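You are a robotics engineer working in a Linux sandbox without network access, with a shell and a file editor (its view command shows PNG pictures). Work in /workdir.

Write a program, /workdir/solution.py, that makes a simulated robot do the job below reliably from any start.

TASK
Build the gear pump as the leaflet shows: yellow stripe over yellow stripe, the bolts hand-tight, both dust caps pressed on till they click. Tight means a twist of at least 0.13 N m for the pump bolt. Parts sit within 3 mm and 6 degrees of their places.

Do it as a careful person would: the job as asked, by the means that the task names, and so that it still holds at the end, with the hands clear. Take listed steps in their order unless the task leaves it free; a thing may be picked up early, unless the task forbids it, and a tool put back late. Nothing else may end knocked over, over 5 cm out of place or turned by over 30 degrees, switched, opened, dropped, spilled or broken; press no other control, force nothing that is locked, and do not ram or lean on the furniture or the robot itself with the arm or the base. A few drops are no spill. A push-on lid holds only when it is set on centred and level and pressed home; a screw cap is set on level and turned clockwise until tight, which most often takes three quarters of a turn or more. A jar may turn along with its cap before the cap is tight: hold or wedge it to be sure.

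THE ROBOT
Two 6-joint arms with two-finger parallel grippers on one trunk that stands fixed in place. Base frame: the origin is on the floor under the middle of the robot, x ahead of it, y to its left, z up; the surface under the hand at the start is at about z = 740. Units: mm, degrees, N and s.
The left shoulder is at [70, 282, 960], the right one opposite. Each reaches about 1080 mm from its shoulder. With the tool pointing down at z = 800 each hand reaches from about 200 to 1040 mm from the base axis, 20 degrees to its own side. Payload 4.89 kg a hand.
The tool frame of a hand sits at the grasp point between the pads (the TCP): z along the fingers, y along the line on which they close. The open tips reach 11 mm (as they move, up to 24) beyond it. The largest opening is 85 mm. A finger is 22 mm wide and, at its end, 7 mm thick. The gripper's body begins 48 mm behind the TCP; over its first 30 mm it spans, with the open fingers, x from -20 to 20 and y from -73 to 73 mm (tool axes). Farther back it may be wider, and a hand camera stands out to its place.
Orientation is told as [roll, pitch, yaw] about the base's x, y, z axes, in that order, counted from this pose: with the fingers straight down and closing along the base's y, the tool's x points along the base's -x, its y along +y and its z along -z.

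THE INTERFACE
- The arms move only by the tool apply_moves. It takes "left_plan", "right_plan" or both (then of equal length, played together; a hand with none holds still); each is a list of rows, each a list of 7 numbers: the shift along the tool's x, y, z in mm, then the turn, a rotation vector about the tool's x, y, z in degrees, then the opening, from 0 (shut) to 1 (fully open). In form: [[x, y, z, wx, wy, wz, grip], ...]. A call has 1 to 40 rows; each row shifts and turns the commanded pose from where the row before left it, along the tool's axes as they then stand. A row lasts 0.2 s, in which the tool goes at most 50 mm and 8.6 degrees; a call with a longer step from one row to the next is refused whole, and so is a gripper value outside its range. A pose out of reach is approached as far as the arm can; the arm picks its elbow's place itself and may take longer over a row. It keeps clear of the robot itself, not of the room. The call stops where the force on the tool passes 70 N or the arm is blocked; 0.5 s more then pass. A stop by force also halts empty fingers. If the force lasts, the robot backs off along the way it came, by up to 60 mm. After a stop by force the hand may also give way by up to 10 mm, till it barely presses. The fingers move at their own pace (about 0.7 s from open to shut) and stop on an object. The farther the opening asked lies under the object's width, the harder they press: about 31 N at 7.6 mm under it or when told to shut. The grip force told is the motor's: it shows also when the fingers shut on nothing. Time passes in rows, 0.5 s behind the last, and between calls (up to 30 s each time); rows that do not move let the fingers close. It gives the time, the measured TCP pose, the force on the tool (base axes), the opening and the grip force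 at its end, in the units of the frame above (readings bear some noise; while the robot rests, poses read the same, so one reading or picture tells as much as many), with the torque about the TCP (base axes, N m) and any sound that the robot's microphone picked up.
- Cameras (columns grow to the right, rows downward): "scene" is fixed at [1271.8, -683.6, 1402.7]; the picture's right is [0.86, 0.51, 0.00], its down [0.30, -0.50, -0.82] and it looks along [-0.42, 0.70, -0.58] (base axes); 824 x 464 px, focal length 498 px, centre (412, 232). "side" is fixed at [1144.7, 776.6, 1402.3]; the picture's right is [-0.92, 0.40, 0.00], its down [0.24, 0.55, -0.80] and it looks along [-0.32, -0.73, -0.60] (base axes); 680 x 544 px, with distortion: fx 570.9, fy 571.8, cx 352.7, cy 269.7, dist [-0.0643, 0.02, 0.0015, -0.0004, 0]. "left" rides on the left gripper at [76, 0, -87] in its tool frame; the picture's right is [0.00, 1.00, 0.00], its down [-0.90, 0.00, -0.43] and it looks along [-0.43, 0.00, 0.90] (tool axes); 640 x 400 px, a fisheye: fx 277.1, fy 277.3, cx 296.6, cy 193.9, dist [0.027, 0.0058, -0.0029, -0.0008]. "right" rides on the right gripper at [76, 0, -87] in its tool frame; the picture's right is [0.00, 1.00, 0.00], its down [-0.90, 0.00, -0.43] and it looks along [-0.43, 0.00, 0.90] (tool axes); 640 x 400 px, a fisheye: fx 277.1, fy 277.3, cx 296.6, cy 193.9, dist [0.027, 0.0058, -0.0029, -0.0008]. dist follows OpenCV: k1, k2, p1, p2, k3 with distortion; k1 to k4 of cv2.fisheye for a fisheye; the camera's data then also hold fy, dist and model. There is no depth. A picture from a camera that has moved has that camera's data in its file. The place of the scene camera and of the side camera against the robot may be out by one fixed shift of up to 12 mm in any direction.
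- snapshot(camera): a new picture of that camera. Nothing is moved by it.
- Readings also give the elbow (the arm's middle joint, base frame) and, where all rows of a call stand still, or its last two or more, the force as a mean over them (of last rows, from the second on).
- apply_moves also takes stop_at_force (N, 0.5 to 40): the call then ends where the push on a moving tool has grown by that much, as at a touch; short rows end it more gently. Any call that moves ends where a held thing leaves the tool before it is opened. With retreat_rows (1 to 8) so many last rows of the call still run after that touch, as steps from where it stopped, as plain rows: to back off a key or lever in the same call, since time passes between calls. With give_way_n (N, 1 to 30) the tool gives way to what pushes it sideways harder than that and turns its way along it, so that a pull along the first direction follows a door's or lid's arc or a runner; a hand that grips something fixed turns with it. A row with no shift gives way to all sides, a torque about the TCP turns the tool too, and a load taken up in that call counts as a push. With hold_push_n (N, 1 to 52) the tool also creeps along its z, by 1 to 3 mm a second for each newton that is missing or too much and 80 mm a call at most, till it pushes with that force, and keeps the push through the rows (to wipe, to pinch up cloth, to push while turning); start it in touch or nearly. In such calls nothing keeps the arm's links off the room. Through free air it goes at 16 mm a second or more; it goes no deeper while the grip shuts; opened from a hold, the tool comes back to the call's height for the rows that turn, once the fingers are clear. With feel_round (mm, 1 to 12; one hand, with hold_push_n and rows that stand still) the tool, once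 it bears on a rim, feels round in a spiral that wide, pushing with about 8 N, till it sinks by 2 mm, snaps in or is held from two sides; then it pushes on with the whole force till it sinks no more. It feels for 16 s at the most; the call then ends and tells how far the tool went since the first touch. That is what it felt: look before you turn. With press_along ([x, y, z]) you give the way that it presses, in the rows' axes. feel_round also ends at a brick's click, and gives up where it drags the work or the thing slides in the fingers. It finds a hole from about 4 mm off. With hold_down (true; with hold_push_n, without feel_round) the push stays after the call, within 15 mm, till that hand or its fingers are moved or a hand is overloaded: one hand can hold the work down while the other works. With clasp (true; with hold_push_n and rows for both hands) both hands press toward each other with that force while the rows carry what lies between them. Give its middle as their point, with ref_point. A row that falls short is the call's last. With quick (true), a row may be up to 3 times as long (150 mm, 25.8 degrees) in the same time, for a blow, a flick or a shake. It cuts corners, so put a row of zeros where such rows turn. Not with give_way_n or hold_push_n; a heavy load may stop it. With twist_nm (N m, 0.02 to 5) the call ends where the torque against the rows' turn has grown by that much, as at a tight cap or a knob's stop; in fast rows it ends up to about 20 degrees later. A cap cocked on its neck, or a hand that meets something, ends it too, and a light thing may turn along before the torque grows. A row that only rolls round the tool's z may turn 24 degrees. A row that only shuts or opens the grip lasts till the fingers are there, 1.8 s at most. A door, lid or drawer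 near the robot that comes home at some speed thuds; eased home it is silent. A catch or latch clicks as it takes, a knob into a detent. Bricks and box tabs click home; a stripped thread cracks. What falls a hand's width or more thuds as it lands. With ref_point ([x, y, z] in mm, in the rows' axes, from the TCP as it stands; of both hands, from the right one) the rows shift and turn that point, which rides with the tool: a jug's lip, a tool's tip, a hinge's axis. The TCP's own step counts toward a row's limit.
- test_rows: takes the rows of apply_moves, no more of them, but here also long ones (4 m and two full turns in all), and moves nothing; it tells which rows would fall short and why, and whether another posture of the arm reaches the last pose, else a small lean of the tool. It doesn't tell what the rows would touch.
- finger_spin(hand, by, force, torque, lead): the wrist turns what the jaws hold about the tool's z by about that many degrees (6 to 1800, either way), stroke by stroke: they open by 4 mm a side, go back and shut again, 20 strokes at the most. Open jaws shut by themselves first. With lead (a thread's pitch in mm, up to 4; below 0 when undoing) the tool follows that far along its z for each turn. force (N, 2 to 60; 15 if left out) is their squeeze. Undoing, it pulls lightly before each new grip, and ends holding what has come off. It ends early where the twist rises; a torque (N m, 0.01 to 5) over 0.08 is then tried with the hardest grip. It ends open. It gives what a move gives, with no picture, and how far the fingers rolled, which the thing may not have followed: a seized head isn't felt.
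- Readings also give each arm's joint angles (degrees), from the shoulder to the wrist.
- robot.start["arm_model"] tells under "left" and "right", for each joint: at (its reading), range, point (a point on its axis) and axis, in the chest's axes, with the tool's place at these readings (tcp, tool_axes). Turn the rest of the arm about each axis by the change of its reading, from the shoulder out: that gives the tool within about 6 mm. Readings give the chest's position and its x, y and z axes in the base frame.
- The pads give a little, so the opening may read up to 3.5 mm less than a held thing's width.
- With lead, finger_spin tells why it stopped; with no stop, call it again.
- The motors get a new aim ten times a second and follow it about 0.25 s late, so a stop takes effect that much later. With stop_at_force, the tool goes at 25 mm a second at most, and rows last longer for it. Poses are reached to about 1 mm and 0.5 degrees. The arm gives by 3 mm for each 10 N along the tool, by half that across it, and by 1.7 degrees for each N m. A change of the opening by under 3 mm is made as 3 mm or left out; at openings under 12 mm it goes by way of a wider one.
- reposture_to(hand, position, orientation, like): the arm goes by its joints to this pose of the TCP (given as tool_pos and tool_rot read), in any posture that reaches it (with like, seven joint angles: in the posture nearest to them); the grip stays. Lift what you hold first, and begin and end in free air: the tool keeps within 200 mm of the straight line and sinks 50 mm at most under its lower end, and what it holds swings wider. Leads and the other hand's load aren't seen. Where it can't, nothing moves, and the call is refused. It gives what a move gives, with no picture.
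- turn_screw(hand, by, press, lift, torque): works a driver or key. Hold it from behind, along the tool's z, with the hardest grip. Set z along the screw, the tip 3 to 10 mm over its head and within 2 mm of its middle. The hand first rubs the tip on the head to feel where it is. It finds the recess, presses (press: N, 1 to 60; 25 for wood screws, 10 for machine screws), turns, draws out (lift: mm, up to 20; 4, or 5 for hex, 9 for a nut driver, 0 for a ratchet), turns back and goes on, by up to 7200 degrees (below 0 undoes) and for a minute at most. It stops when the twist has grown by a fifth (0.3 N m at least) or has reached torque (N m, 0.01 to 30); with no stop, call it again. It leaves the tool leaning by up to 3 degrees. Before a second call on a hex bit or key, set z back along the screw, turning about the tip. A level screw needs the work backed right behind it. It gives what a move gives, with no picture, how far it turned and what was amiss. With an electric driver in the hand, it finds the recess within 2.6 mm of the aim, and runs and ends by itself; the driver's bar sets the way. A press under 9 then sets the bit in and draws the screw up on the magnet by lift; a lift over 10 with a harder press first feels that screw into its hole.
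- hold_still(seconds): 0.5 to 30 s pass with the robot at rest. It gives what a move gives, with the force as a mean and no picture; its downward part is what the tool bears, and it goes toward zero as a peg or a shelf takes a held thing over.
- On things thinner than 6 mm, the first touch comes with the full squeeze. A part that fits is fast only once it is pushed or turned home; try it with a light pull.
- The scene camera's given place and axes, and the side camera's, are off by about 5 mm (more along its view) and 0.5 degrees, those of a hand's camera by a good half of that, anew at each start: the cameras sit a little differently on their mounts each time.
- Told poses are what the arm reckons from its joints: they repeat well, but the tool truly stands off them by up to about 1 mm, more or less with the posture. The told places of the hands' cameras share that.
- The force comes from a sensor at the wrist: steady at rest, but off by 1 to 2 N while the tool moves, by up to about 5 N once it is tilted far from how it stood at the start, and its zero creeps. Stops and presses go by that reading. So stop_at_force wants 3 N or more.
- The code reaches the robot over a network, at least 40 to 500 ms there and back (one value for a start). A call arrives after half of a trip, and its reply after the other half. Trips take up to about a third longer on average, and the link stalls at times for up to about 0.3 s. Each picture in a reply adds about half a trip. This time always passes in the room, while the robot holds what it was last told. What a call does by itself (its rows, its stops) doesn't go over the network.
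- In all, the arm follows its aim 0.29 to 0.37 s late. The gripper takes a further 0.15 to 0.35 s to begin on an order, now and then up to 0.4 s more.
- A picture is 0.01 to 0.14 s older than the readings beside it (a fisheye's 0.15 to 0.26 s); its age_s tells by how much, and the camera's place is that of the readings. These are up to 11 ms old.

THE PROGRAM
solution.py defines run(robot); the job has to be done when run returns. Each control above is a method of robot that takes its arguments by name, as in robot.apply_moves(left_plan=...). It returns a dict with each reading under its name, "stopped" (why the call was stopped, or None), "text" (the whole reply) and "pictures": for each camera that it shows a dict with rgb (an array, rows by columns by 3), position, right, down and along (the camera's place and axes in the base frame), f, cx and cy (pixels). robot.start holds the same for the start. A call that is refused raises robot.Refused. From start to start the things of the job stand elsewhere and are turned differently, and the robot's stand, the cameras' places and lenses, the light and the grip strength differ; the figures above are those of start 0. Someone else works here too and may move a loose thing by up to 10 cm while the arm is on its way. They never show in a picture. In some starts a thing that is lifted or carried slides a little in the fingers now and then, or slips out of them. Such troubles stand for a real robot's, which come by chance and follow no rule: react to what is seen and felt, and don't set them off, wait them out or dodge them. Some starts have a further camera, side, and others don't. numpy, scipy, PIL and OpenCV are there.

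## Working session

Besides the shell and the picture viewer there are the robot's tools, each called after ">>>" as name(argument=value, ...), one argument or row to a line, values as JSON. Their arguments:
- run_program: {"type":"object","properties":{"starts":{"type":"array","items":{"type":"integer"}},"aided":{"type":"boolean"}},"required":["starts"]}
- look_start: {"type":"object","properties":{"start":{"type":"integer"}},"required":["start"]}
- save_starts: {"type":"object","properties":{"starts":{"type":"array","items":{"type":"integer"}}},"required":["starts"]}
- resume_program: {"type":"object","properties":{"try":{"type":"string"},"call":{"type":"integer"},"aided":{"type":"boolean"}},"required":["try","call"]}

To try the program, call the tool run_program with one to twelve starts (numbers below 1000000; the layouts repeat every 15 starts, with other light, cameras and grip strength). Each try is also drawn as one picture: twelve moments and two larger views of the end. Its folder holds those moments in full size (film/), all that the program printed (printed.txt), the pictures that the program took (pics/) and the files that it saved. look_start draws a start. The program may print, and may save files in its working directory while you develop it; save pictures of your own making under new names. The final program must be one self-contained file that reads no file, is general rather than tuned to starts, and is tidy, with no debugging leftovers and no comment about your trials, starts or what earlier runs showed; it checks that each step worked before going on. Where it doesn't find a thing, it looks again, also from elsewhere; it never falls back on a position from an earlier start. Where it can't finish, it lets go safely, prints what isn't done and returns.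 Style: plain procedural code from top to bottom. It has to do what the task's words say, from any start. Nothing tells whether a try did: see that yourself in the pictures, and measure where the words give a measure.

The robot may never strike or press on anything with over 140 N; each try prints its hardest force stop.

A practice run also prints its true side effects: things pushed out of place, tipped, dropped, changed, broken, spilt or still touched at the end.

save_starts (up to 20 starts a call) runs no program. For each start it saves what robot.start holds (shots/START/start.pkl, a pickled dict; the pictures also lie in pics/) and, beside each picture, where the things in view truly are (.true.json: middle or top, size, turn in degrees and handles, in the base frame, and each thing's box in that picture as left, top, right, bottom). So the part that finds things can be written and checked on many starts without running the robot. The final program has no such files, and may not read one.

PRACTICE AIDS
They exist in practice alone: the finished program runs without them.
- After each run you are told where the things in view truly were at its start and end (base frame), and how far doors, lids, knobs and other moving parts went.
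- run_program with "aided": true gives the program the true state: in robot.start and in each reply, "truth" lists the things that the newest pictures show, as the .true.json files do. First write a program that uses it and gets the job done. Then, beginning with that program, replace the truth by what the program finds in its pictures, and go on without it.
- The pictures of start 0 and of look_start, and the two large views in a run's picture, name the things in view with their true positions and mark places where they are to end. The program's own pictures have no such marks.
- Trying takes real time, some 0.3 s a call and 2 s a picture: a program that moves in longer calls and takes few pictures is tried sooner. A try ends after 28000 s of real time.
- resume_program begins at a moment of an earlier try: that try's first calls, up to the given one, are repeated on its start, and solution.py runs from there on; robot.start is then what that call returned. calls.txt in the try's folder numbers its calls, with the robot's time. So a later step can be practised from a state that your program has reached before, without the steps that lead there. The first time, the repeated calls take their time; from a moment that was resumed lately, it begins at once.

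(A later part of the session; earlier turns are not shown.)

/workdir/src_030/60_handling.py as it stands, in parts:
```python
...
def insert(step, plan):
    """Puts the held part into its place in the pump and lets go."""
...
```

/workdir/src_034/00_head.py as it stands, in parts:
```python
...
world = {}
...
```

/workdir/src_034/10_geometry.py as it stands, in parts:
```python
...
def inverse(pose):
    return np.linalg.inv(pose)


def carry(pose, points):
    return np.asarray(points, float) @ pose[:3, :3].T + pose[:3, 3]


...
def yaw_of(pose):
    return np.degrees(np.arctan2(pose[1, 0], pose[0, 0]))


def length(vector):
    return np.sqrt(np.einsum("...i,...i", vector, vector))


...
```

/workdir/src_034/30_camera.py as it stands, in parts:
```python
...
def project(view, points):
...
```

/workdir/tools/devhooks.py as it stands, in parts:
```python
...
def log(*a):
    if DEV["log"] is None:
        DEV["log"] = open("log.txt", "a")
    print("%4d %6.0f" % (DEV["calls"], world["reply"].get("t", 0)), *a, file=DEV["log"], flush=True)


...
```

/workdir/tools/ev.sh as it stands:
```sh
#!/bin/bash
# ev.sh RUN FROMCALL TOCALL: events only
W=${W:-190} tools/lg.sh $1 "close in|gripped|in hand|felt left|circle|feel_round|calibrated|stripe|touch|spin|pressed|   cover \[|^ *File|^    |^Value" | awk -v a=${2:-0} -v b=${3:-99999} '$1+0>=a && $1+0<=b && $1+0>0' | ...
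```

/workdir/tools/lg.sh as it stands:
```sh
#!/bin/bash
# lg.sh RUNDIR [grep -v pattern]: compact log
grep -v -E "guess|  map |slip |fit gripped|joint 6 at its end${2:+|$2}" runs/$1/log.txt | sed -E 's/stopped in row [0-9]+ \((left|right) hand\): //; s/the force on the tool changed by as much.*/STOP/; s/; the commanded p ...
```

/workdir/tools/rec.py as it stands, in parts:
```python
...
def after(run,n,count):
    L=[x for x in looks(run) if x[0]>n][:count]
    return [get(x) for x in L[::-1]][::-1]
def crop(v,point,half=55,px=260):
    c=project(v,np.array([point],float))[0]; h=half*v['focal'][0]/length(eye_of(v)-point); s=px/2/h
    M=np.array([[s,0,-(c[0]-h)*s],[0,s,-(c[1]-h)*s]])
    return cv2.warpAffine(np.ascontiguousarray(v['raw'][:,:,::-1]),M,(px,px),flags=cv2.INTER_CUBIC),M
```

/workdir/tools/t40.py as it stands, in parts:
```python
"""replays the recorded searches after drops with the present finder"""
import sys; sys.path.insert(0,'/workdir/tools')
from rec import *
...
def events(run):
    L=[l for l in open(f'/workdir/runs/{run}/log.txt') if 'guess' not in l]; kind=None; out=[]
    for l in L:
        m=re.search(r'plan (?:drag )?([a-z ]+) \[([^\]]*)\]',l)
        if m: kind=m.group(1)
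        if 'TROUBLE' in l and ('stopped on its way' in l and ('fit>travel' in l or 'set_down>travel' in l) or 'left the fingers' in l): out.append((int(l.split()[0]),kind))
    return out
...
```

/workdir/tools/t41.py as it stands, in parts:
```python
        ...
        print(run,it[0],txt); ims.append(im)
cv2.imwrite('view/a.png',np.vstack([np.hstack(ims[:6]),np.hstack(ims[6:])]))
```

>>> run_program(
  starts=[90,92,93,94,95,96,97,98,99,100,101,103],
  aided=true,
)

```text
start 90: the program ran to its end; ended at 1600 s after 742 calls; force stops 0; side effects: none; picture: runs/035_start90/film.png
truly, at the start (base frame, mm): bronze bushing middle [739.0, -76.0, 750.0], turned -115.0 degrees; bronze bushing middle [863.0, -404.0, 750.0], turned 4.0 degrees; bronze bushing middle [977.0, -185.0, 750.0], turned 53.0 degrees; bronze bushing middle [686.0, -258.0, 750.0], turned 57.0 degrees; dowel pin middle [750.0, -181.0, 799.0], turned 90.0 degrees; dowel pin middle [750.0, -141.0, 799.0], turned 90.0 degrees; drive gear middle [740.0, 52.0, 790.0], turned 132.0 degrees; idler gear middle [750.0, -231.0, 813.0], turned 90.0 degrees; wear plate middle [841.0, -288.0, 753.0], turned 89.0 degrees; gear housing middle [950.0, 172.0, 751.0], turned 123.0 degrees; pump cover middle [940.0, 342.0, 761.0], turned 95.0 degrees; blue dust cap middle [628.0, 307.0, 749.0], turned -109.0 degrees; red dust cap middle [758.0, -11.0, 749.0], turned -148.0 degrees; pump bolt middle [680.0, 207.0, 747.0], turned -177.0 degrees; pump bolt middle [852.0, 314.0, 747.0], turned -1.0 degrees; pump bolt middle [971.0, 54.0, 747.0], turned -9.0 degrees
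truly, at the end (base frame, mm): bronze bushing middle [860.0, -16.0, 800.0], turned -97.0 degrees; bronze bushing middle [860.0, 15.0, 800.0], turned 14.0 degrees; bronze bushing middle [860.0, 15.0, 842.0], turned 83.0 degrees; bronze bushing middle [860.0, -16.0, 842.0], turned 140.0 degrees; dowel pin middle [860.0, 46.0, 815.0], turned -90.0 degrees; dowel pin middle [860.0, -46.0, 815.0], turned -76.0 degrees; drive gear middle [860.0, -16.0, 804.0], turned 129.0 degrees; idler gear middle [860.0, 15.0, 823.0], turned 68.0 degrees; wear plate middle [860.0, -1.0, 806.0], turned 90.0 degrees; gear housing middle [860.0, 0.0, 821.0], turned 90.0 degrees; pump cover middle [953.0, 55.0, 762.0], turned 116.0 degrees; blue dust cap middle [631.0, 312.0, 749.0], turned -116.0 degrees; red dust cap middle [746.0, 74.0, 749.0], turned 63.0 degrees; pump bolt middle [680.0, 207.0, 747.0], turned -177.0 degrees; pump bolt middle [852.0, 314.0, 747.0], turned -1.0 degrees; pump bolt middle [945.0, -6.0, 747.0], turned -134.0 degrees
Trouble: the arm was stopped on its way
Trouble: the arm was stopped on its way
Trouble: the arm was stopped on its way
Trouble: the arm was stopped on its way
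Trouble: no cover is to be seen
Trouble: no cover is to be seen
Stopped: too many attempts at the cover
Not done: cover, bolt, bolt, bolt, bolt, red cap, blue cap

start 92: the program ran to its end; ended at 1571 s after 690 calls; force stops 0; side effects: none; picture: runs/035_start92/film.png
truly, at the start (base frame, mm): bronze bushing middle [662.0, -75.0, 750.0], turned 160.0 degrees; bronze bushing middle [952.0, -58.0, 750.0], turned -50.0 degrees; bronze bushing middle [653.0, 231.0, 750.0], turned -148.0 degrees; bronze bushing middle [848.0, 49.0, 750.0], turned -133.0 degrees; dowel pin middle [950.0, 81.0, 799.0], turned -90.0 degrees; dowel pin middle [950.0, 41.0, 799.0], turned -90.0 degrees; drive gear middle [710.0, 338.0, 790.0], turned 172.0 degrees; idler gear middle [950.0, 131.0, 813.0], turned -90.0 degrees; wear plate middle [863.0, 196.0, 753.0], turned -89.0 degrees; gear housing middle [684.0, -244.0, 751.0], turned 122.0 degrees; pump cover middle [1009.0, -453.0, 761.0], turned 117.0 degrees; blue dust cap middle [859.0, -333.0, 749.0], turned -137.0 degrees; red dust cap middle [797.0, -326.0, 749.0], turned 92.0 degrees; pump bolt middle [871.0, -1.0, 747.0], turned 91.0 degrees; pump bolt middle [821.0, -260.0, 747.0], turned -94.0 degrees; pump bolt middle [791.0, -418.0, 747.0], turned 174.0 degrees
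truly, at the end (base frame, mm): bronze bushing middle [840.0, -116.0, 800.0], turned -126.0 degrees; bronze bushing middle [840.0, -116.0, 842.0], turned -6.0 degrees; bronze bushing middle [840.0, -84.0, 800.0], turned -155.0 degrees; bronze bushing middle [840.0, -84.0, 842.0], turned -74.0 degrees; dowel pin middle [840.0, -146.0, 815.0], turned -66.0 degrees; dowel pin middle [840.0, -54.0, 815.0], turned -92.0 degrees; drive gear middle [840.0, -84.0, 804.0], turned -153.0 degrees; idler gear middle [840.0, -116.0, 823.0], turned -112.0 degrees; wear plate middle [840.0, -100.0, 806.0], turned -90.0 degrees; gear housing middle [840.0, -100.0, 822.0], turned 90.0 degrees; pump cover middle [1045.0, -69.0, 769.0], turned -78.0 degrees; blue dust cap middle [859.0, -333.0, 749.0], turned -137.0 degrees; red dust cap middle [797.0, -326.0, 749.0], turned 92.0 degrees; pump bolt middle [620.0, 376.0, 748.0], turned 151.0 degrees; pump bolt middle [821.0, -260.0, 747.0], turned -94.0 degrees; pump bolt middle [791.0, -418.0, 747.0], turned 174.0 degrees
Trouble: the hand is caught
Trouble: the arm was stopped on its way
Trouble: the arm was stopped on its way
Trouble: no cover is to be seen
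Trouble: no cover is to be seen
Stopped: too many attempts at the cover
Not done: cover, bolt, bolt, bolt, bolt, red cap, blue cap

start 93: the program ran to its end; ended at 1237 s after 660 calls; force stops 0; side effects: none; picture: runs/035_start93/film.png
truly, at the start (base frame, mm): bronze bushing middle [852.0, -271.0, 750.0], turned 69.0 degrees; bronze bushing middle [1103.0, -200.0, 750.0], turned 123.0 degrees; bronze bushing middle [804.0, -29.0, 750.0], turned -103.0 degrees; bronze bushing middle [676.0, -105.0, 750.0], turned 165.0 degrees; dowel pin middle [750.0, -81.0, 799.0], turned 90.0 degrees; dowel pin middle [750.0, -41.0, 799.0], turned 90.0 degrees; drive gear middle [896.0, -51.0, 790.0], turned 72.0 degrees; idler gear middle [750.0, -131.0, 813.0], turned 90.0 degrees; wear plate middle [838.0, -186.0, 753.0], turned 96.0 degrees; gear housing middle [1035.0, 166.0, 751.0], turned 63.0 degrees; pump cover middle [970.0, 506.0, 761.0], turned -46.0 degrees; blue dust cap middle [836.0, 273.0, 749.0], turned 51.0 degrees; red dust cap middle [720.0, 290.0, 749.0], turned 103.0 degrees; pump bolt middle [750.0, 123.0, 747.0], turned -165.0 degrees; pump bolt middle [769.0, 208.0, 747.0], turned 71.0 degrees; pump bolt middle [724.0, 30.0, 747.0], turned -93.0 degrees
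truly, at the end (base frame, mm): bronze bushing middle [852.0, -271.0, 750.0], turned 69.0 degrees; bronze bushing middle [860.0, 84.0, 800.0], turned -173.0 degrees; bronze bushing middle [804.0, -29.0, 750.0], turned -103.0 degrees; bronze bushing middle [860.0, 116.0, 801.0], turned 53.0 degrees; dowel pin middle [861.0, 146.0, 815.0], turned 93.0 degrees; dowel pin middle [860.0, 54.0, 815.0], turned 90.0 degrees; drive gear middle [860.0, 84.0, 804.0], turned 57.0 degrees; idler gear middle [860.0, 118.0, 824.0], turned 101.0 degrees; wear plate middle [861.0, 100.0, 806.0], turned 90.0 degrees; gear housing middle [860.0, 141.0, 833.0], turned 101.0 degrees; pump cover middle [970.0, 506.0, 761.0], turned -46.0 degrees; blue dust cap middle [836.0, 273.0, 749.0], turned 51.0 degrees; red dust cap middle [720.0, 290.0, 749.0], turned 103.0 degrees; pump bolt middle [750.0, 123.0, 747.0], turned -165.0 degrees; pump bolt middle [769.0, 208.0, 747.0], turned 71.0 degrees; pump bolt middle [724.0, 30.0, 747.0], turned -93.0 degrees
Trouble: the arm was stopped on its way
Trouble: no housing is to be seen
Trouble: no housing is to be seen
Stopped: too many attempts at the housing
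Not done: housing, bushing, bushing, cover, bolt, bolt, bolt, bolt, red cap, blue cap

start 94: the program ran to its end; ended at 1368 s after 693 calls; force stops 0; side effects: none; picture: runs/035_start94/film.png
truly, at the start (base frame, mm): bronze bushing middle [907.0, 105.0, 750.0], turned -91.0 degrees; bronze bushing middle [1033.0, 229.0, 750.0], turned 85.0 degrees; bronze bushing middle [940.0, 360.0, 750.0], turned 32.0 degrees; bronze bushing middle [780.0, 269.0, 750.0], turned -116.0 degrees; dowel pin middle [950.0, 181.0, 799.0], turned -90.0 degrees; dowel pin middle [950.0, 141.0, 799.0], turned -90.0 degrees; drive gear middle [818.0, 156.0, 790.0], turned 70.0 degrees; idler gear middle [950.0, 231.0, 813.0], turned -90.0 degrees; wear plate middle [865.0, 295.0, 753.0], turned -85.0 degrees; gear housing middle [739.0, -197.0, 751.0], turned -31.0 degrees; pump cover middle [1062.0, -323.0, 761.0], turned -90.0 degrees; blue dust cap middle [775.0, -290.0, 749.0], turned -84.0 degrees; red dust cap middle [751.0, -46.0, 749.0], turned 179.0 degrees; pump bolt middle [838.0, -154.0, 747.0], turned 24.0 degrees; pump bolt middle [988.0, 32.0, 747.0], turned 12.0 degrees; pump bolt middle [792.0, -388.0, 747.0], turned -98.0 degrees
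truly, at the end (base frame, mm): bronze bushing middle [840.0, 15.0, 842.0], turned 178.0 degrees; bronze bushing middle [840.0, -16.0, 842.0], turned -14.0 degrees; bronze bushing middle [840.0, -15.0, 800.0], turned 10.0 degrees; bronze bushing middle [840.0, 15.0, 800.0], turned -81.0 degrees; dowel pin middle [840.0, -46.0, 815.0], turned -100.0 degrees; dowel pin middle [841.0, 47.0, 815.0], turned -115.0 degrees; drive gear middle [840.0, 15.0, 804.0], turned 91.0 degrees; idler gear middle [840.0, -15.0, 823.0], turned -111.0 degrees; wear plate middle [840.0, 0.0, 806.0], turned -90.0 degrees; gear housing middle [840.0, 1.0, 821.0], turned -90.0 degrees; pump cover middle [751.0, -10.0, 769.0], turned -78.0 degrees; blue dust cap middle [775.0, -290.0, 749.0], turned -84.0 degrees; red dust cap middle [669.0, -62.0, 749.0], turned -107.0 degrees; pump bolt middle [838.0, -154.0, 747.0], turned 24.0 degrees; pump bolt middle [988.0, 32.0, 747.0], turned 12.0 degrees; pump bolt middle [792.0, -388.0, 747.0], turned -98.0 degrees
Trouble: the arm was stopped on its way
Trouble: no cover is to be seen
Trouble: no cover is to be seen
Stopped: too many attempts at the cover
Not done: cover, bolt, bolt, bolt, bolt, red cap, blue cap

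start 95: the program ran to its end; ended at 1632 s after 895 calls; force stops 0; side effects: none; picture: runs/035_start95/film.png
truly, at the start (base frame, mm): bronze bushing middle [707.0, 182.0, 750.0], turned -150.0 degrees; bronze bushing middle [719.0, 229.0, 750.0], turned 76.0 degrees; bronze bushing middle [1045.0, 178.0, 750.0], turned 108.0 degrees; bronze bushing middle [888.0, 295.0, 750.0], turned 32.0 degrees; dowel pin middle [950.0, 281.0, 799.0], turned -90.0 degrees; dowel pin middle [950.0, 241.0, 799.0], turned -90.0 degrees; drive gear middle [762.0, 292.0, 790.0], turned -165.0 degrees; idler gear middle [950.0, 331.0, 813.0], turned -90.0 degrees; wear plate middle [862.0, 390.0, 753.0], turned -90.0 degrees; gear housing middle [827.0, -92.0, 751.0], turned 36.0 degrees; pump cover middle [1119.0, -302.0, 761.0], turned -157.0 degrees; blue dust cap middle [664.0, -93.0, 749.0], turned -21.0 degrees; red dust cap middle [848.0, -196.0, 749.0], turned -21.0 degrees; pump bolt middle [841.0, 196.0, 752.0], turned 142.0 degrees; pump bolt middle [924.0, 164.0, 747.0], turned 49.0 degrees; pump bolt middle [706.0, -5.0, 748.0], turned 59.0 degrees
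truly, at the end (base frame, mm): bronze bushing middle [840.0, 84.0, 800.0], turned -118.0 degrees; bronze bushing middle [840.0, 116.0, 842.0], turned 106.0 degrees; bronze bushing middle [840.0, 116.0, 800.0], turned 81.0 degrees; bronze bushing middle [840.0, 84.0, 842.0], turned -58.0 degrees; dowel pin middle [840.0, 54.0, 815.0], turned -94.0 degrees; dowel pin middle [840.0, 146.0, 815.0], turned -102.0 degrees; drive gear middle [840.0, 116.0, 804.0], turned -144.0 degrees; idler gear middle [840.0, 84.0, 823.0], turned -124.0 degrees; wear plate middle [841.0, 100.0, 806.0], turned -90.0 degrees; gear housing middle [840.0, 100.0, 821.0], turned -90.0 degrees; pump cover middle [1021.0, 101.0, 762.0], turned 8.0 degrees; blue dust cap middle [664.0, -93.0, 749.0], turned -21.0 degrees; red dust cap middle [848.0, -196.0, 749.0], turned -21.0 degrees; pump bolt middle [841.0, 196.0, 752.0], turned 142.0 degrees; pump bolt middle [924.0, 164.0, 747.0], turned 49.0 degrees; pump bolt middle [705.0, -5.0, 748.0], turned 115.0 degrees
Trouble: the arm was stopped on its way
Trouble: the arm was stopped on its way
Trouble: the arm was stopped on its way
Trouble: the arm was stopped on its way
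Trouble: no cover is to be seen
Trouble: no cover is to be seen
Stopped: too many attempts at the cover
Not done: cover, bolt, bolt, bolt, bolt, red cap, blue cap

start 96: the program ran to its end; ended at 1517 s after 775 calls; force stops 0; side effects: none; picture: runs/035_start96/film.png
truly, at the start (base frame, mm): bronze bushing middle [612.0, -270.0, 750.0], turned 121.0 degrees; bronze bushing middle [935.0, -238.0, 750.0], turned -169.0 degrees; bronze bushing middle [686.0, -256.0, 750.0], turned -173.0 degrees; bronze bushing middle [742.0, -68.0, 750.0], turned -171.0 degrees; dowel pin middle [750.0, -181.0, 799.0], turned 90.0 degrees; dowel pin middle [750.0, -141.0, 799.0], turned 90.0 degrees; drive gear middle [698.0, -149.0, 790.0], turned 71.0 degrees; idler gear middle [750.0, -231.0, 813.0], turned 90.0 degrees; wear plate middle [838.0, -290.0, 753.0], turned 90.0 degrees; gear housing middle [1053.0, -93.0, 751.0], turned -27.0 degrees; pump cover middle [865.0, 383.0, 761.0], turned 80.0 degrees; blue dust cap middle [732.0, -24.0, 749.0], turned 123.0 degrees; red dust cap middle [716.0, 240.0, 749.0], turned -109.0 degrees; pump bolt middle [940.0, 98.0, 747.0], turned -156.0 degrees; pump bolt middle [686.0, 50.0, 747.0], turned 169.0 degrees; pump bolt middle [1025.0, 253.0, 747.0], turned 53.0 degrees
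truly, at the end (base frame, mm): bronze bushing middle [860.0, -15.0, 800.0], turned 64.0 degrees; bronze bushing middle [935.0, -238.0, 750.0], turned -169.0 degrees; bronze bushing middle [686.0, -256.0, 750.0], turned -173.0 degrees; bronze bushing middle [860.0, 16.0, 800.0], turned 2.0 degrees; dowel pin middle [860.0, -46.0, 815.0], turned 93.0 degrees; dowel pin middle [860.0, 46.0, 815.0], turned -23.0 degrees; drive gear middle [861.0, -15.0, 804.0], turned 33.0 degrees; idler gear middle [860.0, 16.0, 823.0], turned 63.0 degrees; wear plate middle [860.0, 0.0, 806.0], turned 91.0 degrees; gear housing middle [744.0, -52.0, 751.0], turned 125.0 degrees; pump cover middle [865.0, 383.0, 761.0], turned 80.0 degrees; blue dust cap middle [635.0, -124.0, 751.0], turned -141.0 degrees; red dust cap middle [716.0, 240.0, 749.0], turned -109.0 degrees; pump bolt middle [940.0, 98.0, 747.0], turned -156.0 degrees; pump bolt middle [686.0, 50.0, 747.0], turned 169.0 degrees; pump bolt middle [1025.0, 253.0, 747.0], turned 53.0 degrees
Trouble: the arm was stopped on its way
Trouble: no housing is to be seen
Trouble: no free way for the arm
Trouble: no free way for the arm
Stopped: too many attempts at the housing
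Not done: housing, bushing, bushing, cover, bolt, bolt, bolt, bolt, red cap, blue cap

start 97: the program ran to its end; ended at 1259 s after 652 calls; force stops 0; side effects: none; picture: runs/035_start97/film.png
truly, at the start (base frame, mm): bronze bushing middle [658.0, -216.0, 750.0], turned -32.0 degrees; bronze bushing middle [752.0, -165.0, 750.0], turned -18.0 degrees; bronze bushing middle [691.0, -162.0, 750.0], turned 4.0 degrees; bronze bushing middle [863.0, -234.0, 750.0], turned 175.0 degrees; dowel pin middle [750.0, -281.0, 799.0], turned 90.0 degrees; dowel pin middle [750.0, -241.0, 799.0], turned 90.0 degrees; drive gear middle [917.0, -184.0, 790.0], turned 29.0 degrees; idler gear middle [750.0, -331.0, 813.0], turned 90.0 degrees; wear plate middle [838.0, -389.0, 753.0], turned 86.0 degrees; gear housing middle [981.0, 1.0, 751.0], turned 139.0 degrees; pump cover middle [903.0, 193.0, 761.0], turned -59.0 degrees; blue dust cap middle [925.0, 100.0, 749.0], turned -111.0 degrees; red dust cap middle [688.0, 150.0, 749.0], turned -18.0 degrees; pump bolt middle [938.0, -268.0, 747.0], turned -5.0 degrees; pump bolt middle [782.0, -60.0, 747.0], turned 124.0 degrees; pump bolt middle [689.0, -66.0, 747.0], turned 57.0 degrees
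truly, at the end (base frame, mm): bronze bushing middle [861.0, -85.0, 842.0], turned -123.0 degrees; bronze bushing middle [860.0, -84.0, 800.0], turned -166.0 degrees; bronze bushing middle [860.0, -116.0, 800.0], turned -48.0 degrees; bronze bushing middle [860.0, -116.0, 842.0], turned 175.0 degrees; dowel pin middle [860.0, -54.0, 815.0], turned -83.0 degrees; dowel pin middle [860.0, -146.0, 815.0], turned 91.0 degrees; drive gear middle [860.0, -116.0, 804.0], turned 44.0 degrees; idler gear middle [860.0, -85.0, 823.0], turned 78.0 degrees; wear plate middle [860.0, -100.0, 806.0], turned 90.0 degrees; gear housing middle [861.0, -100.0, 821.0], turned 90.0 degrees; pump cover middle [690.0, -85.0, 761.0], turned 104.0 degrees; blue dust cap middle [925.0, 100.0, 749.0], turned -111.0 degrees; red dust cap middle [688.0, 150.0, 749.0], turned -18.0 degrees; pump bolt middle [938.0, -268.0, 747.0], turned -5.0 degrees; pump bolt middle [741.0, -63.0, 748.0], turned -161.0 degrees; pump bolt middle [621.0, -71.0, 748.0], turned -2.0 degrees
Trouble: the arm was stopped on its way
Trouble: no cover is to be seen
Trouble: no cover is to be seen
Stopped: too many attempts at the cover
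Not done: cover, bolt, bolt, bolt, bolt, red cap, blue cap

start 98: the program ran to its end; ended at 956 s after 528 calls; force stops 0; side effects: none; picture: runs/035_start98/film.png
truly, at the start (base frame, mm): bronze bushing middle [791.0, -153.0, 750.0], turned 46.0 degrees; bronze bushing middle [689.0, -204.0, 750.0], turned -35.0 degrees; bronze bushing middle [1005.0, -158.0, 750.0], turned -70.0 degrees; bronze bushing middle [604.0, -339.0, 750.0], turned -23.0 degrees; dowel pin middle [750.0, -281.0, 799.0], turned 90.0 degrees; dowel pin middle [750.0, -241.0, 799.0], turned 90.0 degrees; drive gear middle [894.0, -250.0, 790.0], turned -96.0 degrees; idler gear middle [750.0, -331.0, 813.0], turned 90.0 degrees; wear plate middle [838.0, -390.0, 753.0], turned 90.0 degrees; gear housing middle [1008.0, -71.0, 751.0], turned 153.0 degrees; pump cover middle [806.0, 303.0, 761.0], turned 132.0 degrees; blue dust cap middle [879.0, 49.0, 749.0], turned 152.0 degrees; red dust cap middle [719.0, 215.0, 749.0], turned -154.0 degrees; pump bolt middle [768.0, -102.0, 747.0], turned -95.0 degrees; pump bolt middle [876.0, 104.0, 747.0], turned 60.0 degrees; pump bolt middle [705.0, 30.0, 747.0], turned 152.0 degrees
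truly, at the end (base frame, mm): bronze bushing middle [791.0, -153.0, 750.0], turned 46.0 degrees; bronze bushing middle [860.0, -85.0, 800.0], turned 80.0 degrees; bronze bushing middle [1005.0, -158.0, 750.0], turned -70.0 degrees; bronze bushing middle [860.0, -115.0, 800.0], turned -10.0 degrees; dowel pin middle [860.0, -53.0, 815.0], turned -89.0 degrees; dowel pin middle [860.0, -146.0, 815.0], turned 90.0 degrees; drive gear middle [894.0, -250.0, 790.0], turned -96.0 degrees; idler gear middle [750.0, -331.0, 813.0], turned 90.0 degrees; wear plate middle [858.0, -108.0, 829.0], turned 90.0 degrees; gear housing middle [620.0, -450.0, 751.0], turned -60.0 degrees; pump cover middle [806.0, 303.0, 761.0], turned 132.0 degrees; blue dust cap middle [879.0, 49.0, 749.0], turned 152.0 degrees; red dust cap middle [719.0, 215.0, 749.0], turned -154.0 degrees; pump bolt middle [768.0, -102.0, 747.0], turned -95.0 degrees; pump bolt middle [876.0, 104.0, 747.0], turned 60.0 degrees; pump bolt middle [705.0, 30.0, 747.0], turned 152.0 degrees
Trouble: the arm was stopped on its way
Trouble: no wear plate is to be seen
Trouble: no wear plate is to be seen
Stopped: too many attempts at the wear plate
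Not done: wear plate, idler gear, drive gear, housing, bushing, bushing, cover, bolt, bolt, bolt, bolt, red cap, blue cap

start 99: the program ran to its end; ended at 1403 s after 749 calls; force stops 0; side effects: none; picture: runs/035_start99/film.png
truly, at the start (base frame, mm): bronze bushing middle [844.0, -91.0, 750.0], turned -172.0 degrees; bronze bushing middle [983.0, -18.0, 750.0], turned 48.0 degrees; bronze bushing middle [599.0, -189.0, 750.0], turned -130.0 degrees; bronze bushing middle [908.0, -103.0, 750.0], turned 59.0 degrees; dowel pin middle [750.0, -131.0, 799.0], turned 90.0 degrees; dowel pin middle [750.0, -91.0, 799.0], turned 90.0 degrees; drive gear middle [851.0, -337.0, 790.0], turned 85.0 degrees; idler gear middle [750.0, -181.0, 813.0], turned 90.0 degrees; wear plate middle [836.0, -232.0, 753.0], turned 94.0 degrees; gear housing middle [986.0, 205.0, 751.0], turned 129.0 degrees; pump cover middle [868.0, 247.0, 761.0], turned -80.0 degrees; blue dust cap middle [699.0, 167.0, 749.0], turned 44.0 degrees; red dust cap middle [707.0, 255.0, 749.0], turned 23.0 degrees; pump bolt middle [878.0, 350.0, 747.0], turned 96.0 degrees; pump bolt middle [681.0, 354.0, 747.0], turned 122.0 degrees; pump bolt middle [994.0, 418.0, 747.0], turned 51.0 degrees
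truly, at the end (base frame, mm): bronze bushing middle [860.0, 65.0, 800.0], turned 157.0 degrees; bronze bushing middle [860.0, 35.0, 800.0], turned 75.0 degrees; bronze bushing middle [860.0, 64.0, 842.0], turned 158.0 degrees; bronze bushing middle [861.0, 34.0, 842.0], turned 67.0 degrees; dowel pin middle [860.0, 96.0, 815.0], turned 85.0 degrees; dowel pin middle [860.0, 4.0, 815.0], turned 115.0 degrees; drive gear middle [861.0, 34.0, 804.0], turned 94.0 degrees; idler gear middle [860.0, 65.0, 823.0], turned 103.0 degrees; wear plate middle [860.0, 50.0, 806.0], turned 90.0 degrees; gear housing middle [860.0, 50.0, 821.0], turned 90.0 degrees; pump cover middle [954.0, 279.0, 761.0], turned -100.0 degrees; blue dust cap middle [699.0, 167.0, 749.0], turned 44.0 degrees; red dust cap middle [707.0, 255.0, 749.0], turned 23.0 degrees; pump bolt middle [728.0, 423.0, 748.0], turned -144.0 degrees; pump bolt middle [681.0, 354.0, 747.0], turned 122.0 degrees; pump bolt middle [994.0, 418.0, 747.0], turned 51.0 degrees
Trouble: the arm was stopped on its way
Trouble: the arm was stopped on its way
Trouble: the arm was stopped on its way
Trouble: no cover is to be seen
Trouble: no cover is to be seen
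Stopped: too many attempts at the cover
Not done: cover, bolt, bolt, bolt, bolt, red cap, blue cap

start 100: the program ran to its end; ended at 1361 s after 777 calls; force stops 0; side effects: none; picture: runs/035_start100/film.png
truly, at the start (base frame, mm): bronze bushing middle [587.0, 274.0, 750.0], turned -6.0 degrees; bronze bushing middle [964.0, 185.0, 750.0], turned 91.0 degrees; bronze bushing middle [844.0, 269.0, 750.0], turned 71.0 degrees; bronze bushing middle [646.0, 171.0, 750.0], turned 153.0 degrees; dowel pin middle [950.0, 281.0, 799.0], turned -90.0 degrees; dowel pin middle [950.0, 241.0, 799.0], turned -90.0 degrees; drive gear middle [744.0, 237.0, 790.0], turned -23.0 degrees; idler gear middle [950.0, 331.0, 813.0], turned -90.0 degrees; wear plate middle [862.0, 390.0, 753.0], turned -90.0 degrees; gear housing middle [651.0, -37.0, 751.0], turned 53.0 degrees; pump cover middle [775.0, -218.0, 761.0], turned -36.0 degrees; blue dust cap middle [982.0, 82.0, 749.0], turned -76.0 degrees; red dust cap middle [802.0, -108.0, 749.0], turned 0.0 degrees; pump bolt middle [1015.0, -122.0, 747.0], turned 96.0 degrees; pump bolt middle [1017.0, -361.0, 747.0], turned -73.0 degrees; pump bolt middle [894.0, -244.0, 747.0], turned 40.0 degrees
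truly, at the end (base frame, mm): bronze bushing middle [840.0, 84.0, 800.0], turned 47.0 degrees; bronze bushing middle [964.0, 185.0, 750.0], turned 91.0 degrees; bronze bushing middle [844.0, 269.0, 750.0], turned 71.0 degrees; bronze bushing middle [840.0, 115.0, 800.0], turned 150.0 degrees; dowel pin middle [840.0, 54.0, 815.0], turned -111.0 degrees; dowel pin middle [840.0, 146.0, 815.0], turned -112.0 degrees; drive gear middle [841.0, 114.0, 804.0], turned -1.0 degrees; idler gear middle [841.0, 84.0, 823.0], turned -124.0 degrees; wear plate middle [840.0, 99.0, 806.0], turned -91.0 degrees; gear housing middle [766.0, 143.0, 784.0], turned 178.0 degrees; pump cover middle [775.0, -218.0, 761.0], turned -36.0 degrees; blue dust cap middle [982.0, 82.0, 749.0], turned -76.0 degrees; red dust cap middle [802.0, -108.0, 749.0], turned 0.0 degrees; pump bolt middle [1015.0, -122.0, 747.0], turned 96.0 degrees; pump bolt middle [1017.0, -361.0, 747.0], turned -73.0 degrees; pump bolt middle [894.0, -244.0, 747.0], turned 40.0 degrees
Trouble: the arm was stopped on its way
Trouble: the arm was stopped on its way
Trouble: the arm was stopped on its way
Trouble: no housing is to be seen
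Trouble: no housing is to be seen
Stopped: too many attempts at the housing
Not done: housing, bushing, bushing, cover, bolt, bolt, bolt, bolt, red cap, blue cap

start 101: the program ran to its end; ended at 1416 s after 759 calls; force stops 0; side effects: pump table good1 tipped; pump table good1 was pushed out of place; picture: runs/035_start101/film.png
truly, at the start (base frame, mm): bronze bushing middle [905.0, -125.0, 750.0], turned 75.0 degrees; bronze bushing middle [770.0, -17.0, 750.0], turned -22.0 degrees; bronze bushing middle [1035.0, -103.0, 750.0], turned 11.0 degrees; bronze bushing middle [665.0, -67.0, 750.0], turned 13.0 degrees; dowel pin middle [750.0, -181.0, 799.0], turned 90.0 degrees; dowel pin middle [750.0, -141.0, 799.0], turned 90.0 degrees; drive gear middle [845.0, -155.0, 790.0], turned 92.0 degrees; idler gear middle [750.0, -231.0, 813.0], turned 90.0 degrees; wear plate middle [835.0, -294.0, 753.0], turned 90.0 degrees; gear housing middle [969.0, 223.0, 751.0], turned 80.0 degrees; pump cover middle [1032.0, 42.0, 761.0], turned 93.0 degrees; blue dust cap middle [833.0, 158.0, 749.0], turned -52.0 degrees; red dust cap middle [896.0, 271.0, 749.0], turned -100.0 degrees; pump bolt middle [996.0, 442.0, 747.0], turned 115.0 degrees; pump bolt middle [727.0, 190.0, 747.0], turned 136.0 degrees; pump bolt middle [686.0, 219.0, 747.0], turned 175.0 degrees
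truly, at the end (base frame, mm): bronze bushing middle [860.0, -15.0, 800.0], turned 40.0 degrees; bronze bushing middle [770.0, -17.0, 750.0], turned -22.0 degrees; bronze bushing middle [860.0, 15.0, 800.0], turned 38.0 degrees; bronze bushing middle [665.0, -67.0, 750.0], turned 13.0 degrees; dowel pin middle [860.0, 46.0, 815.0], turned -97.0 degrees; dowel pin middle [860.0, -46.0, 815.0], turned -90.0 degrees; drive gear middle [860.0, -15.0, 804.0], turned 92.0 degrees; idler gear middle [860.0, 15.0, 823.0], turned 68.0 degrees; wear plate middle [860.0, -1.0, 806.0], turned 90.0 degrees; gear housing middle [859.0, 3.0, 851.0], turned 90.0 degrees; pump cover middle [1032.0, 42.0, 761.0], turned 93.0 degrees; blue dust cap middle [833.0, 158.0, 749.0], turned -52.0 degrees; red dust cap middle [896.0, 271.0, 749.0], turned -100.0 degrees; pump bolt middle [996.0, 442.0, 747.0], turned 115.0 degrees; pump bolt middle [727.0, 190.0, 747.0], turned 136.0 degrees; pump bolt middle [686.0, 219.0, 747.0], turned 175.0 degrees
Trouble: the arm was stopped on its way
Trouble: no housing is to be seen
Trouble: no housing is to be seen
Stopped: too many attempts at the housing
Not done: housing, bushing, bushing, cover, bolt, bolt, bolt, bolt, red cap, blue cap

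start 103: the program ran to its end; ended at 1779 s after 824 calls; force stops 0; side effects: none; picture: runs/035_start103/film.png
truly, at the start (base frame, mm): bronze bushing middle [774.0, 321.0, 750.0], turned -161.0 degrees; bronze bushing middle [810.0, 244.0, 750.0], turned -59.0 degrees; bronze bushing middle [753.0, 212.0, 750.0], turned 160.0 degrees; bronze bushing middle [706.0, 128.0, 750.0], turned -166.0 degrees; dowel pin middle [950.0, 281.0, 799.0], turned -90.0 degrees; dowel pin middle [950.0, 241.0, 799.0], turned -90.0 degrees; drive gear middle [626.0, 166.0, 790.0], turned 102.0 degrees; idler gear middle [950.0, 331.0, 813.0], turned -90.0 degrees; wear plate middle [864.0, 398.0, 753.0], turned -93.0 degrees; gear housing middle [663.0, 5.0, 751.0], turned 95.0 degrees; pump cover middle [1025.0, -333.0, 761.0], turned -94.0 degrees; blue dust cap middle [735.0, 1.0, 749.0], turned 97.0 degrees; red dust cap middle [759.0, -364.0, 749.0], turned -133.0 degrees; pump bolt middle [822.0, -127.0, 747.0], turned -55.0 degrees; pump bolt middle [829.0, -50.0, 747.0], turned -97.0 degrees; pump bolt middle [864.0, -381.0, 747.0], turned -77.0 degrees
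truly, at the end (base frame, mm): bronze bushing middle [840.0, 85.0, 800.0], turned -125.0 degrees; bronze bushing middle [840.0, 85.0, 842.0], turned -30.0 degrees; bronze bushing middle [841.0, 115.0, 842.0], turned -120.0 degrees; bronze bushing middle [840.0, 115.0, 800.0], turned 174.0 degrees; dowel pin middle [840.0, 54.0, 815.0], turned -106.0 degrees; dowel pin middle [840.0, 146.0, 815.0], turned -105.0 degrees; drive gear middle [841.0, 115.0, 804.0], turned 144.0 degrees; idler gear middle [840.0, 85.0, 823.0], turned -126.0 degrees; wear plate middle [840.0, 100.0, 806.0], turned -90.0 degrees; gear housing middle [841.0, 99.0, 821.0], turned -90.0 degrees; pump cover middle [693.0, 118.0, 769.0], turned -128.0 degrees; blue dust cap middle [735.0, 1.0, 749.0], turned 97.0 degrees; red dust cap middle [759.0, -364.0, 749.0], turned -133.0 degrees; pump bolt middle [822.0, -127.0, 747.0], turned -55.0 degrees; pump bolt middle [829.0, -50.0, 747.0], turned -97.0 degrees; pump bolt middle [864.0, -381.0, 747.0], turned -77.0 degrees
Trouble: the arm was stopped on its way
Trouble: the arm was stopped on its way
Trouble: no cover is to be seen
Trouble: no cover is to be seen
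Stopped: too many attempts at the cover
Not done: cover, bolt, bolt, bolt, bolt, red cap, blue cap
```

```bash
cd /workdir; cat > tools/t43.py <<'E'
"""outcomes of the injected drops"""
import sys; sys.path.insert(0,'/workdir/tools')
from rec import *
from t40 import events
ims=[]
for run in sorted(os.path.basename(d) for d in glob.glob('/workdir/runs/'+sys.argv[1]+'*')):
    inj=[l for l in open(f'/workdir/runs/{run}/log.txt') if 'INJECT' in l]
    ev=events(run)
    for n,kind in ev:
        vs=after(run,n,6); T=[t for v in vs for t in v['truth'] if t['name']==kind]
        if not T: print(run,n,kind,'no truth'); continue
        t=T[-1]; P=world['pump']['left']; l=[l for l in inj if abs(int(l.split()[0])-n)<4]
        print(run[4:],n,kind,'from',l and l[0].split('pump')[1].strip(),'to',carry(inverse(P),t['centre']).round(),'yaw %.0f'%((t['yaw']-yaw_of(P)+180)%360-180),'tilt',t['tilt'],'LAST' if (n,kind)==ev[-1] else '')
        if (n,kind)==ev[-1]:
            v=min(vs[:3],key=lambda v:length(project(v,np.array([t['centre']]))[0]-v['centre']))
            im=crop(v,np.array(t['centre']),110,300)[0]; cv2.putText(im,run[9:],(3,15),0,0.5,(255,255,255)); ims.append(im)
while len(ims)%4: ims.append(0*ims[0])
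cv2.imwrite('view/a.png',np.vstack([np.hstack(ims[i:i+4]) for i in range(0,len(ims),4)]))
E
python tools/t43.py 035
```

```text
start100 294 housing from [  5.34 -19.63 132.36] to [ -16. -135.   12.] yaw 139 tilt 179 
start100 328 housing from [ -6.33 -58.38 109.81] to [-16. -88.  15.] yaw 170 tilt 172 
start100 362 housing from [-35.36 -62.92 103.22] to [-43. -74.  44.] yaw -92 tilt 138 LAST
start101 344 housing from [ -0.2    0.32 127.37] to [  2.   1. 111.] yaw -0 tilt 0 LAST
start103 383 cover from [ -5.68 -19.31 133.6 ] to [-126. -301.   22.] yaw -8 tilt 0 
start103 496 cover from [ 11.13 -64.68 117.73] to [ -19. -147.   30.] yaw -38 tilt 90 LAST
start90 282 housing from [  4.89 -10.87 130.91] to [  -8. -177.   10.] yaw 21 tilt 180 
start90 346 housing from [-25.56  70.23 114.46] to [-24.  86.  15.] yaw -162 tilt 174 
start90 380 housing from [ -0.32   0.45 127.73] to [  0.   7. 104.] yaw -0 tilt 154 
start90 484 cover from [  8.78  -4.08 129.92] to [ 55. -92.  21.] yaw 26 tilt 165 LAST
start92 352 housing from [  0.02   0.55 127.49] to [ 1.  1. 82.] yaw -179 tilt 0 
start92 434 cover from [  8.28  11.98 136.33] to [-31. 206.  30.] yaw 12 tilt 90 LAST
start93 319 housing from [ -0.38   1.04 126.7 ] to [42. -8. 94.] yaw 9 tilt 27 LAST
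start94 374 cover from [ 27.23 -53.92 134.65] to [ 10. -89.  29.] yaw 12 tilt 90 LAST
start95 336 housing from [ 29.43 -31.58 134.21] to [ 117. -229.   11.] yaw 97 tilt 0 
start95 370 housing from [ -4.28 -19.56 132.28] to [ -28. -233.   11.] yaw -155 tilt 180 
start95 404 housing from [  0.35  -5.41 131.76] to [ -74. -276.   13.] yaw -31 tilt 180 
start95 603 cover from [ 49.12  33.94 134.24] to [ -1. 181.  22.] yaw 98 tilt 165 LAST
start96 308 housing from [  0.01   0.04 126.91] to [ -2.   1. 111.] yaw 2 tilt 0 LAST
start97 367 cover from [  3.04   3.75 128.07] to [ 15. 170.  22.] yaw 14 tilt 180 LAST
start98 251 wear plate from [  0.08   0.12 114.07] to [-8.  2. 90.] yaw -0 tilt 24 LAST
start99 155 bushing from [] to [-153.  -48.   10.] yaw -31 tilt 0 
start99 386 housing from [] to [ 140. -121.   11.] yaw 37 tilt 0 
start99 490 cover from [ -0.13  -0.17 126.44] to [230. -93.  21.] yaw 170 tilt 180 LAST
```

View /workdir/view/a.png

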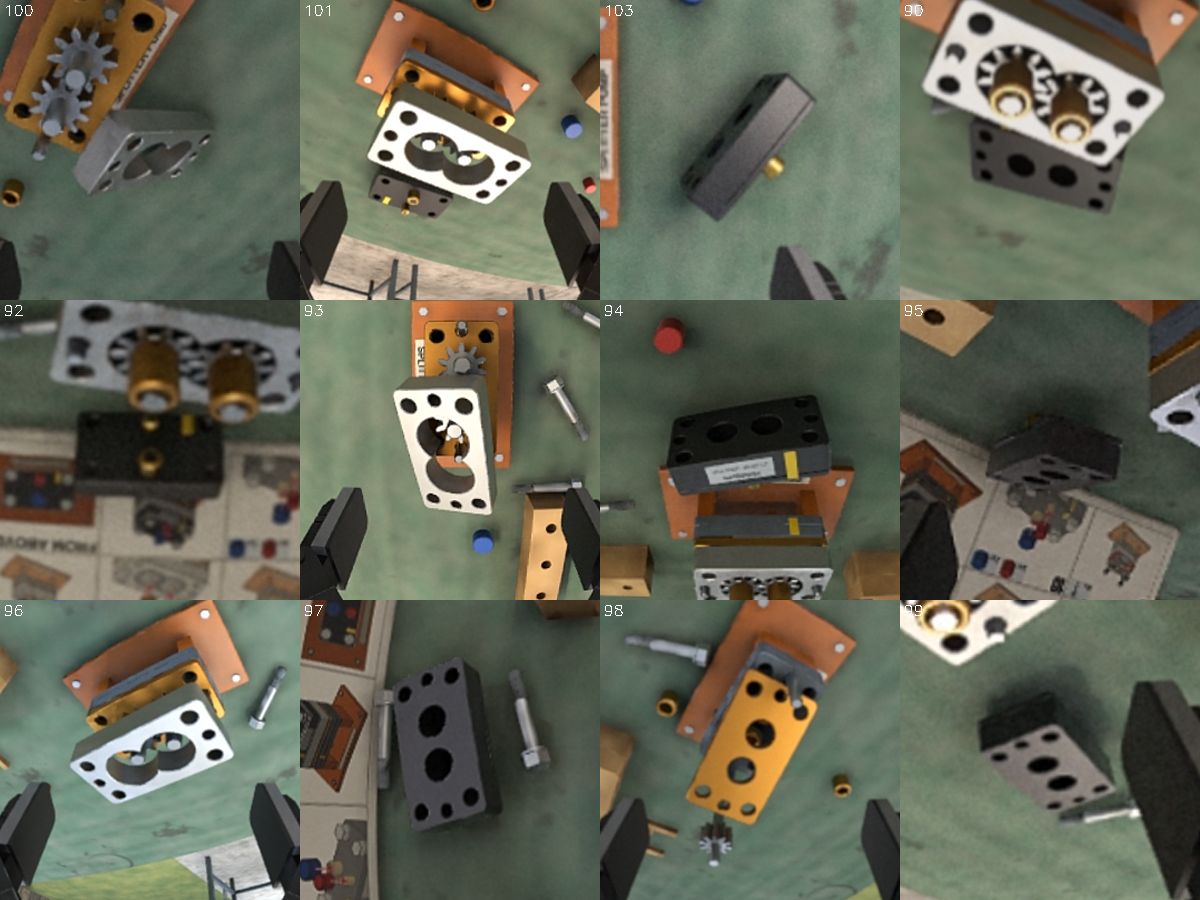

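```bash
cd /workdir && tools/ev.sh 035_start101 340 800 | cut -c1-200 | head -40; grep "map " runs/035_start101/log.txt | grep "clutter\|leaflet"; tools/ev.sh 035_start96 305 800 | cut -c1-170 | head -40
```

```text
 343 678 INJECT [860.0 0.3 867.] pump [-0.2 0.3 127.3]
 344 680 TROUBLE the arm was stopped on its way @move_part>fit>travel
 364 708 found housing upright 740.0 [709.9 214.7 751.] axis [0. 0. 1.] merit 0.0 share 0.1 False true [859. 3. 851.]
 373 722 found housing upright 740.0 [698.9 193.6 751.] axis [-0. -0. 1.] merit 0.0 share 0.1 False true [859. 3. 851.]
 382 737 found housing upright 740.0 [711.2 214.4 751.] axis [0. 0. 1.] merit 0.0 share 0.1 False true [859. 3. 851.]
 460 870 found housing upright 740.0 [703.1 200.1 751.] axis [-0. -0. 1.] merit 0.0 share 0.1 False true [859. 3. 851.]
 472 892 found housing upright 768.0 [506.6 -539.4 779.] axis [0. 0. 1.] merit 0.0 share 0.1 False true [859. 3. 851.]
 481 908 found housing upright 740.0 [574.0 -548.4 751.] axis [-0. 0. 1.] merit 0.0 share 0.2 False true [859. 3. 851.]
 490 925 found housing upright 740.0 [554.7 -510.2 751.] axis [0. -0. 1.] merit 0.0 share 0.2 False true [859. 3. 851.]
 499 938 found housing upright 740.0 [532.1 -523.5 751.] axis [0. 0. 1.] merit 0.0 share 0.3 False true [859. 3. 851.]
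 508 956 found housing upright 740.0 [837.4 -0.2 759.] axis [-0. -0. 1.] merit 0.0 share 0.2 False true [859. 3. 851.]
 586 1094 found housing upright 740.0 [578.0 -573.6 751.] axis [-0. -0. 1.] merit 0.0 share 0.2 False true [859. 3. 851.]
 596 1114 found housing upright 740.0 [697.5 195.1 751.] axis [0. -0. 1.] merit 0.0 share 0.1 False true [859. 3. 851.]
 606 1134 found housing upright 740.0 [594.9 -545.5 751.] axis [-0. -0. 1.] merit 0.0 share 0.2 False true [859. 3. 851.]
 615 1155 found housing upright 768.0 [513.0 -598.3 779.] axis [-0. -0. 1.] merit 0.0 share 0.2 False true [859. 3. 851.]
 624 1173 found housing upright 810.0 [858.9 1.1 821.9] axis [-0. -0. 1.] merit 0.0 share 0.2 True true [859. 3. 851.]
 633 1190 found housing upright 740.0 [566.2 -569.5 751.] axis [0. 0. 1.] merit 0.0 share 0.2 False true [859. 3. 851.]
 633 1190 TROUBLE no housing is to be seen @ place_part
 712 1322 found housing upright 740.0 [709.0 209.4 751.] axis [-0. 0. 1.] merit 0.0 share 0.1 False true [859. 3. 851.]
 721 1340 found housing upright 740.0 [602.6 -565.1 751.] axis [0. -0. 1.] merit 0.0 share 0.1 False true [859. 3. 851.]
 730 1358 found housing upright 740.0 [610.5 -573.7 751.] axis [-0. -0. 1.] merit 0.0 share 0.2 False true [859. 3. 851.]
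 739 1374 found housing upright 740.0 [603.4 -562.2 751.] axis [0. -0. 1.] merit 0.0 share 0.2 False true [859. 3. 851.]
 748 1393 found housing upright 768.0 [521.4 -612.1 779.] axis [0. 0. 1.] merit 0.0 share 0.1 False true [859. 3. 851.]
 757 1410 found housing upright 768.0 [521.8 -619.9 779.] axis [0. 0. 1.] merit 0.0 share 0.1 False true [859. 3. 851.]
 757 1410 TROUBLE no housing is to be seen @ place_part
 758 1413 GAVE UP
 758 1413 TROUBLE too many attempts at the housing @ build>do_step>do_step
 759 1416 END 10 left; pics 214 cpu 158
 106    169   map leaflet foot [538.83   2.06 743.  ] 90 0.49
 106    169   map leaflet [547.83   2.04 877.  ] 90 0.00
 106    169   map clutter [523.  570.  864.5] 0 0.00
 106    169   map clutter [1033.    41.   771.5] 0 0.00
 307 622 INJECT [859.7 0.1 867.0] pump [0.0 0.0 126.9]
 308 623 TROUBLE the arm was stopped on its way @move_part>fit>travel
 330 666 found housing upright 740.0 [924.7 80.1 751.] axis [-0. 0. 1.] merit 0.0 share 0.0 False true [859. -3. 851.]
 339 682 found housing upright 740.0 [1028.1 214.9 751.] axis [0. 0. 1.] merit 0.0 share 0.0 False true [859. -3. 851.]
 348 698 found housing upright 740.0 [923.4 81.3 751.] axis [0. 0. 1.] merit 0.0 share 0.0 False true [859. -3. 851.]
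 425 831 found housing upright 740.0 [663.4 46.1 751.] axis [0. -0. 1.] merit 0.0 share 0.1 False true [859. -3. 851.]
 434 852 found housing upright 740.0 [934.3 73.0 751.] axis [0. -0. 1.] merit 0.0 share 0.1 False true [859. -3. 851.]
 443 868 found housing upright 740.0 [700.8 336.4 751.] axis [0. 0. 1.] merit 0.0 share 0.0 False true [859. -3. 851.]
 452 881 found housing upright 740.0 [707.6 52.5 751.] axis [-0. -0. 1.] merit 0.0 share 0.0 False true [859. -3. 851.]
 461 895 found housing upright 740.0 [711.4 382.2 751.] axis [-0. -0. 1.] merit 0.0 share 0.0 False true [859. -3. 851.]
 470 909 found housing upright 748.1 [877.0 -33.3 759.1] axis [0. 0. 1.] merit 0.0 share 0.2 False true [859. -3. 851.]
 547 1046 found housing upright 740.0 [662.3 40.5 751.] axis [0. -0. 1.] merit 0.0 share 0.1 False true [859. -3. 851.]
 556 1059 found housing upright 740.0 [709.8 51.9 751.] axis [-0. -0. 1.] merit 0.0 share 0.0 False true [859. -3. 851.]
 565 1074 found housing upright 740.0 [837.8 -16.0 759.] axis [-0. -0. 1.] merit 0.0 share 0.2 False true [859. -3. 851.]
 574 1092 found housing upright 810.0 [859.9 -0.8 821.1] axis [0. -0. 1.] merit 0.0 share 0.2 True true [859. -3. 851.]
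 583 1109 found housing upright 748.1 [837.8 -12.5 759.1] axis [0. -0. 1.] merit 0.0 share 0.2 False true [859. -3. 851.]
 583 1109 TROUBLE no housing is to be seen @ place_part
 663 1245 found housing upright 740.0 [662.5 44.9 751.] axis [0. -0. 1.] merit 0.0 share 0.1 False true [859. -3. 851.]
 673 1272 found housing upright 740.0 [923.1 77.7 751.] axis [0. -0. 1.] merit 0.0 share 0.0 False true [847. -1. 844.] tilt 43
 682 1286 found housing upright 740.0 [710.0 30.4 753.6] axis [0.0 -0.0 1.] merit 0.0 share 0.2 False true [743. -52. 751.] tilt 180
 692 1311 found housing upright 740.0 [810.3 -41.8 759.] axis [0. -0. 1.] merit 0.0 share 0.1 False true [743. -52. 751.] tilt 180
 701 1330 found housing upright 740.0 [742.6 -53.3 751.] axis [-0. -0. 1.] merit 0.7 share 0.9 False true [743. -52. 751.] tilt 180
 701 1330 plan housing [742.6 -53.3 751.] upright fit right tilt 20 cost 1.9 [859.7 0.1 810.1]
 713 1356 TROUBLE no free way for the arm @move_part>fit>travel>route_to
 738 1424 found housing upright 740.0 [743.8 -52.1 751.] axis [-0. 0. 1.] merit 0.7 share 0.9 False true [744. -52. 751.] tilt 180
 738 1424 plan housing [743.8 -52.1 751.] upright fit right tilt 10 cost 1.9 [859.7 0.1 810.1]
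 749 1443 TROUBLE no free way for the arm @move_part>fit>travel>route_to
 774 1509 found housing upright 740.0 [744.0 -51.5 751.] axis [-0. 0. 1.] merit 0.7 share 0.9 False true [744. -52. 751.] tilt 180
 774 1509 GAVE UP
 774 1509 TROUBLE too many attempts at the housing @ build>do_step>do_step
 775 1517 END 10 left; pics 216 cpu 225
```

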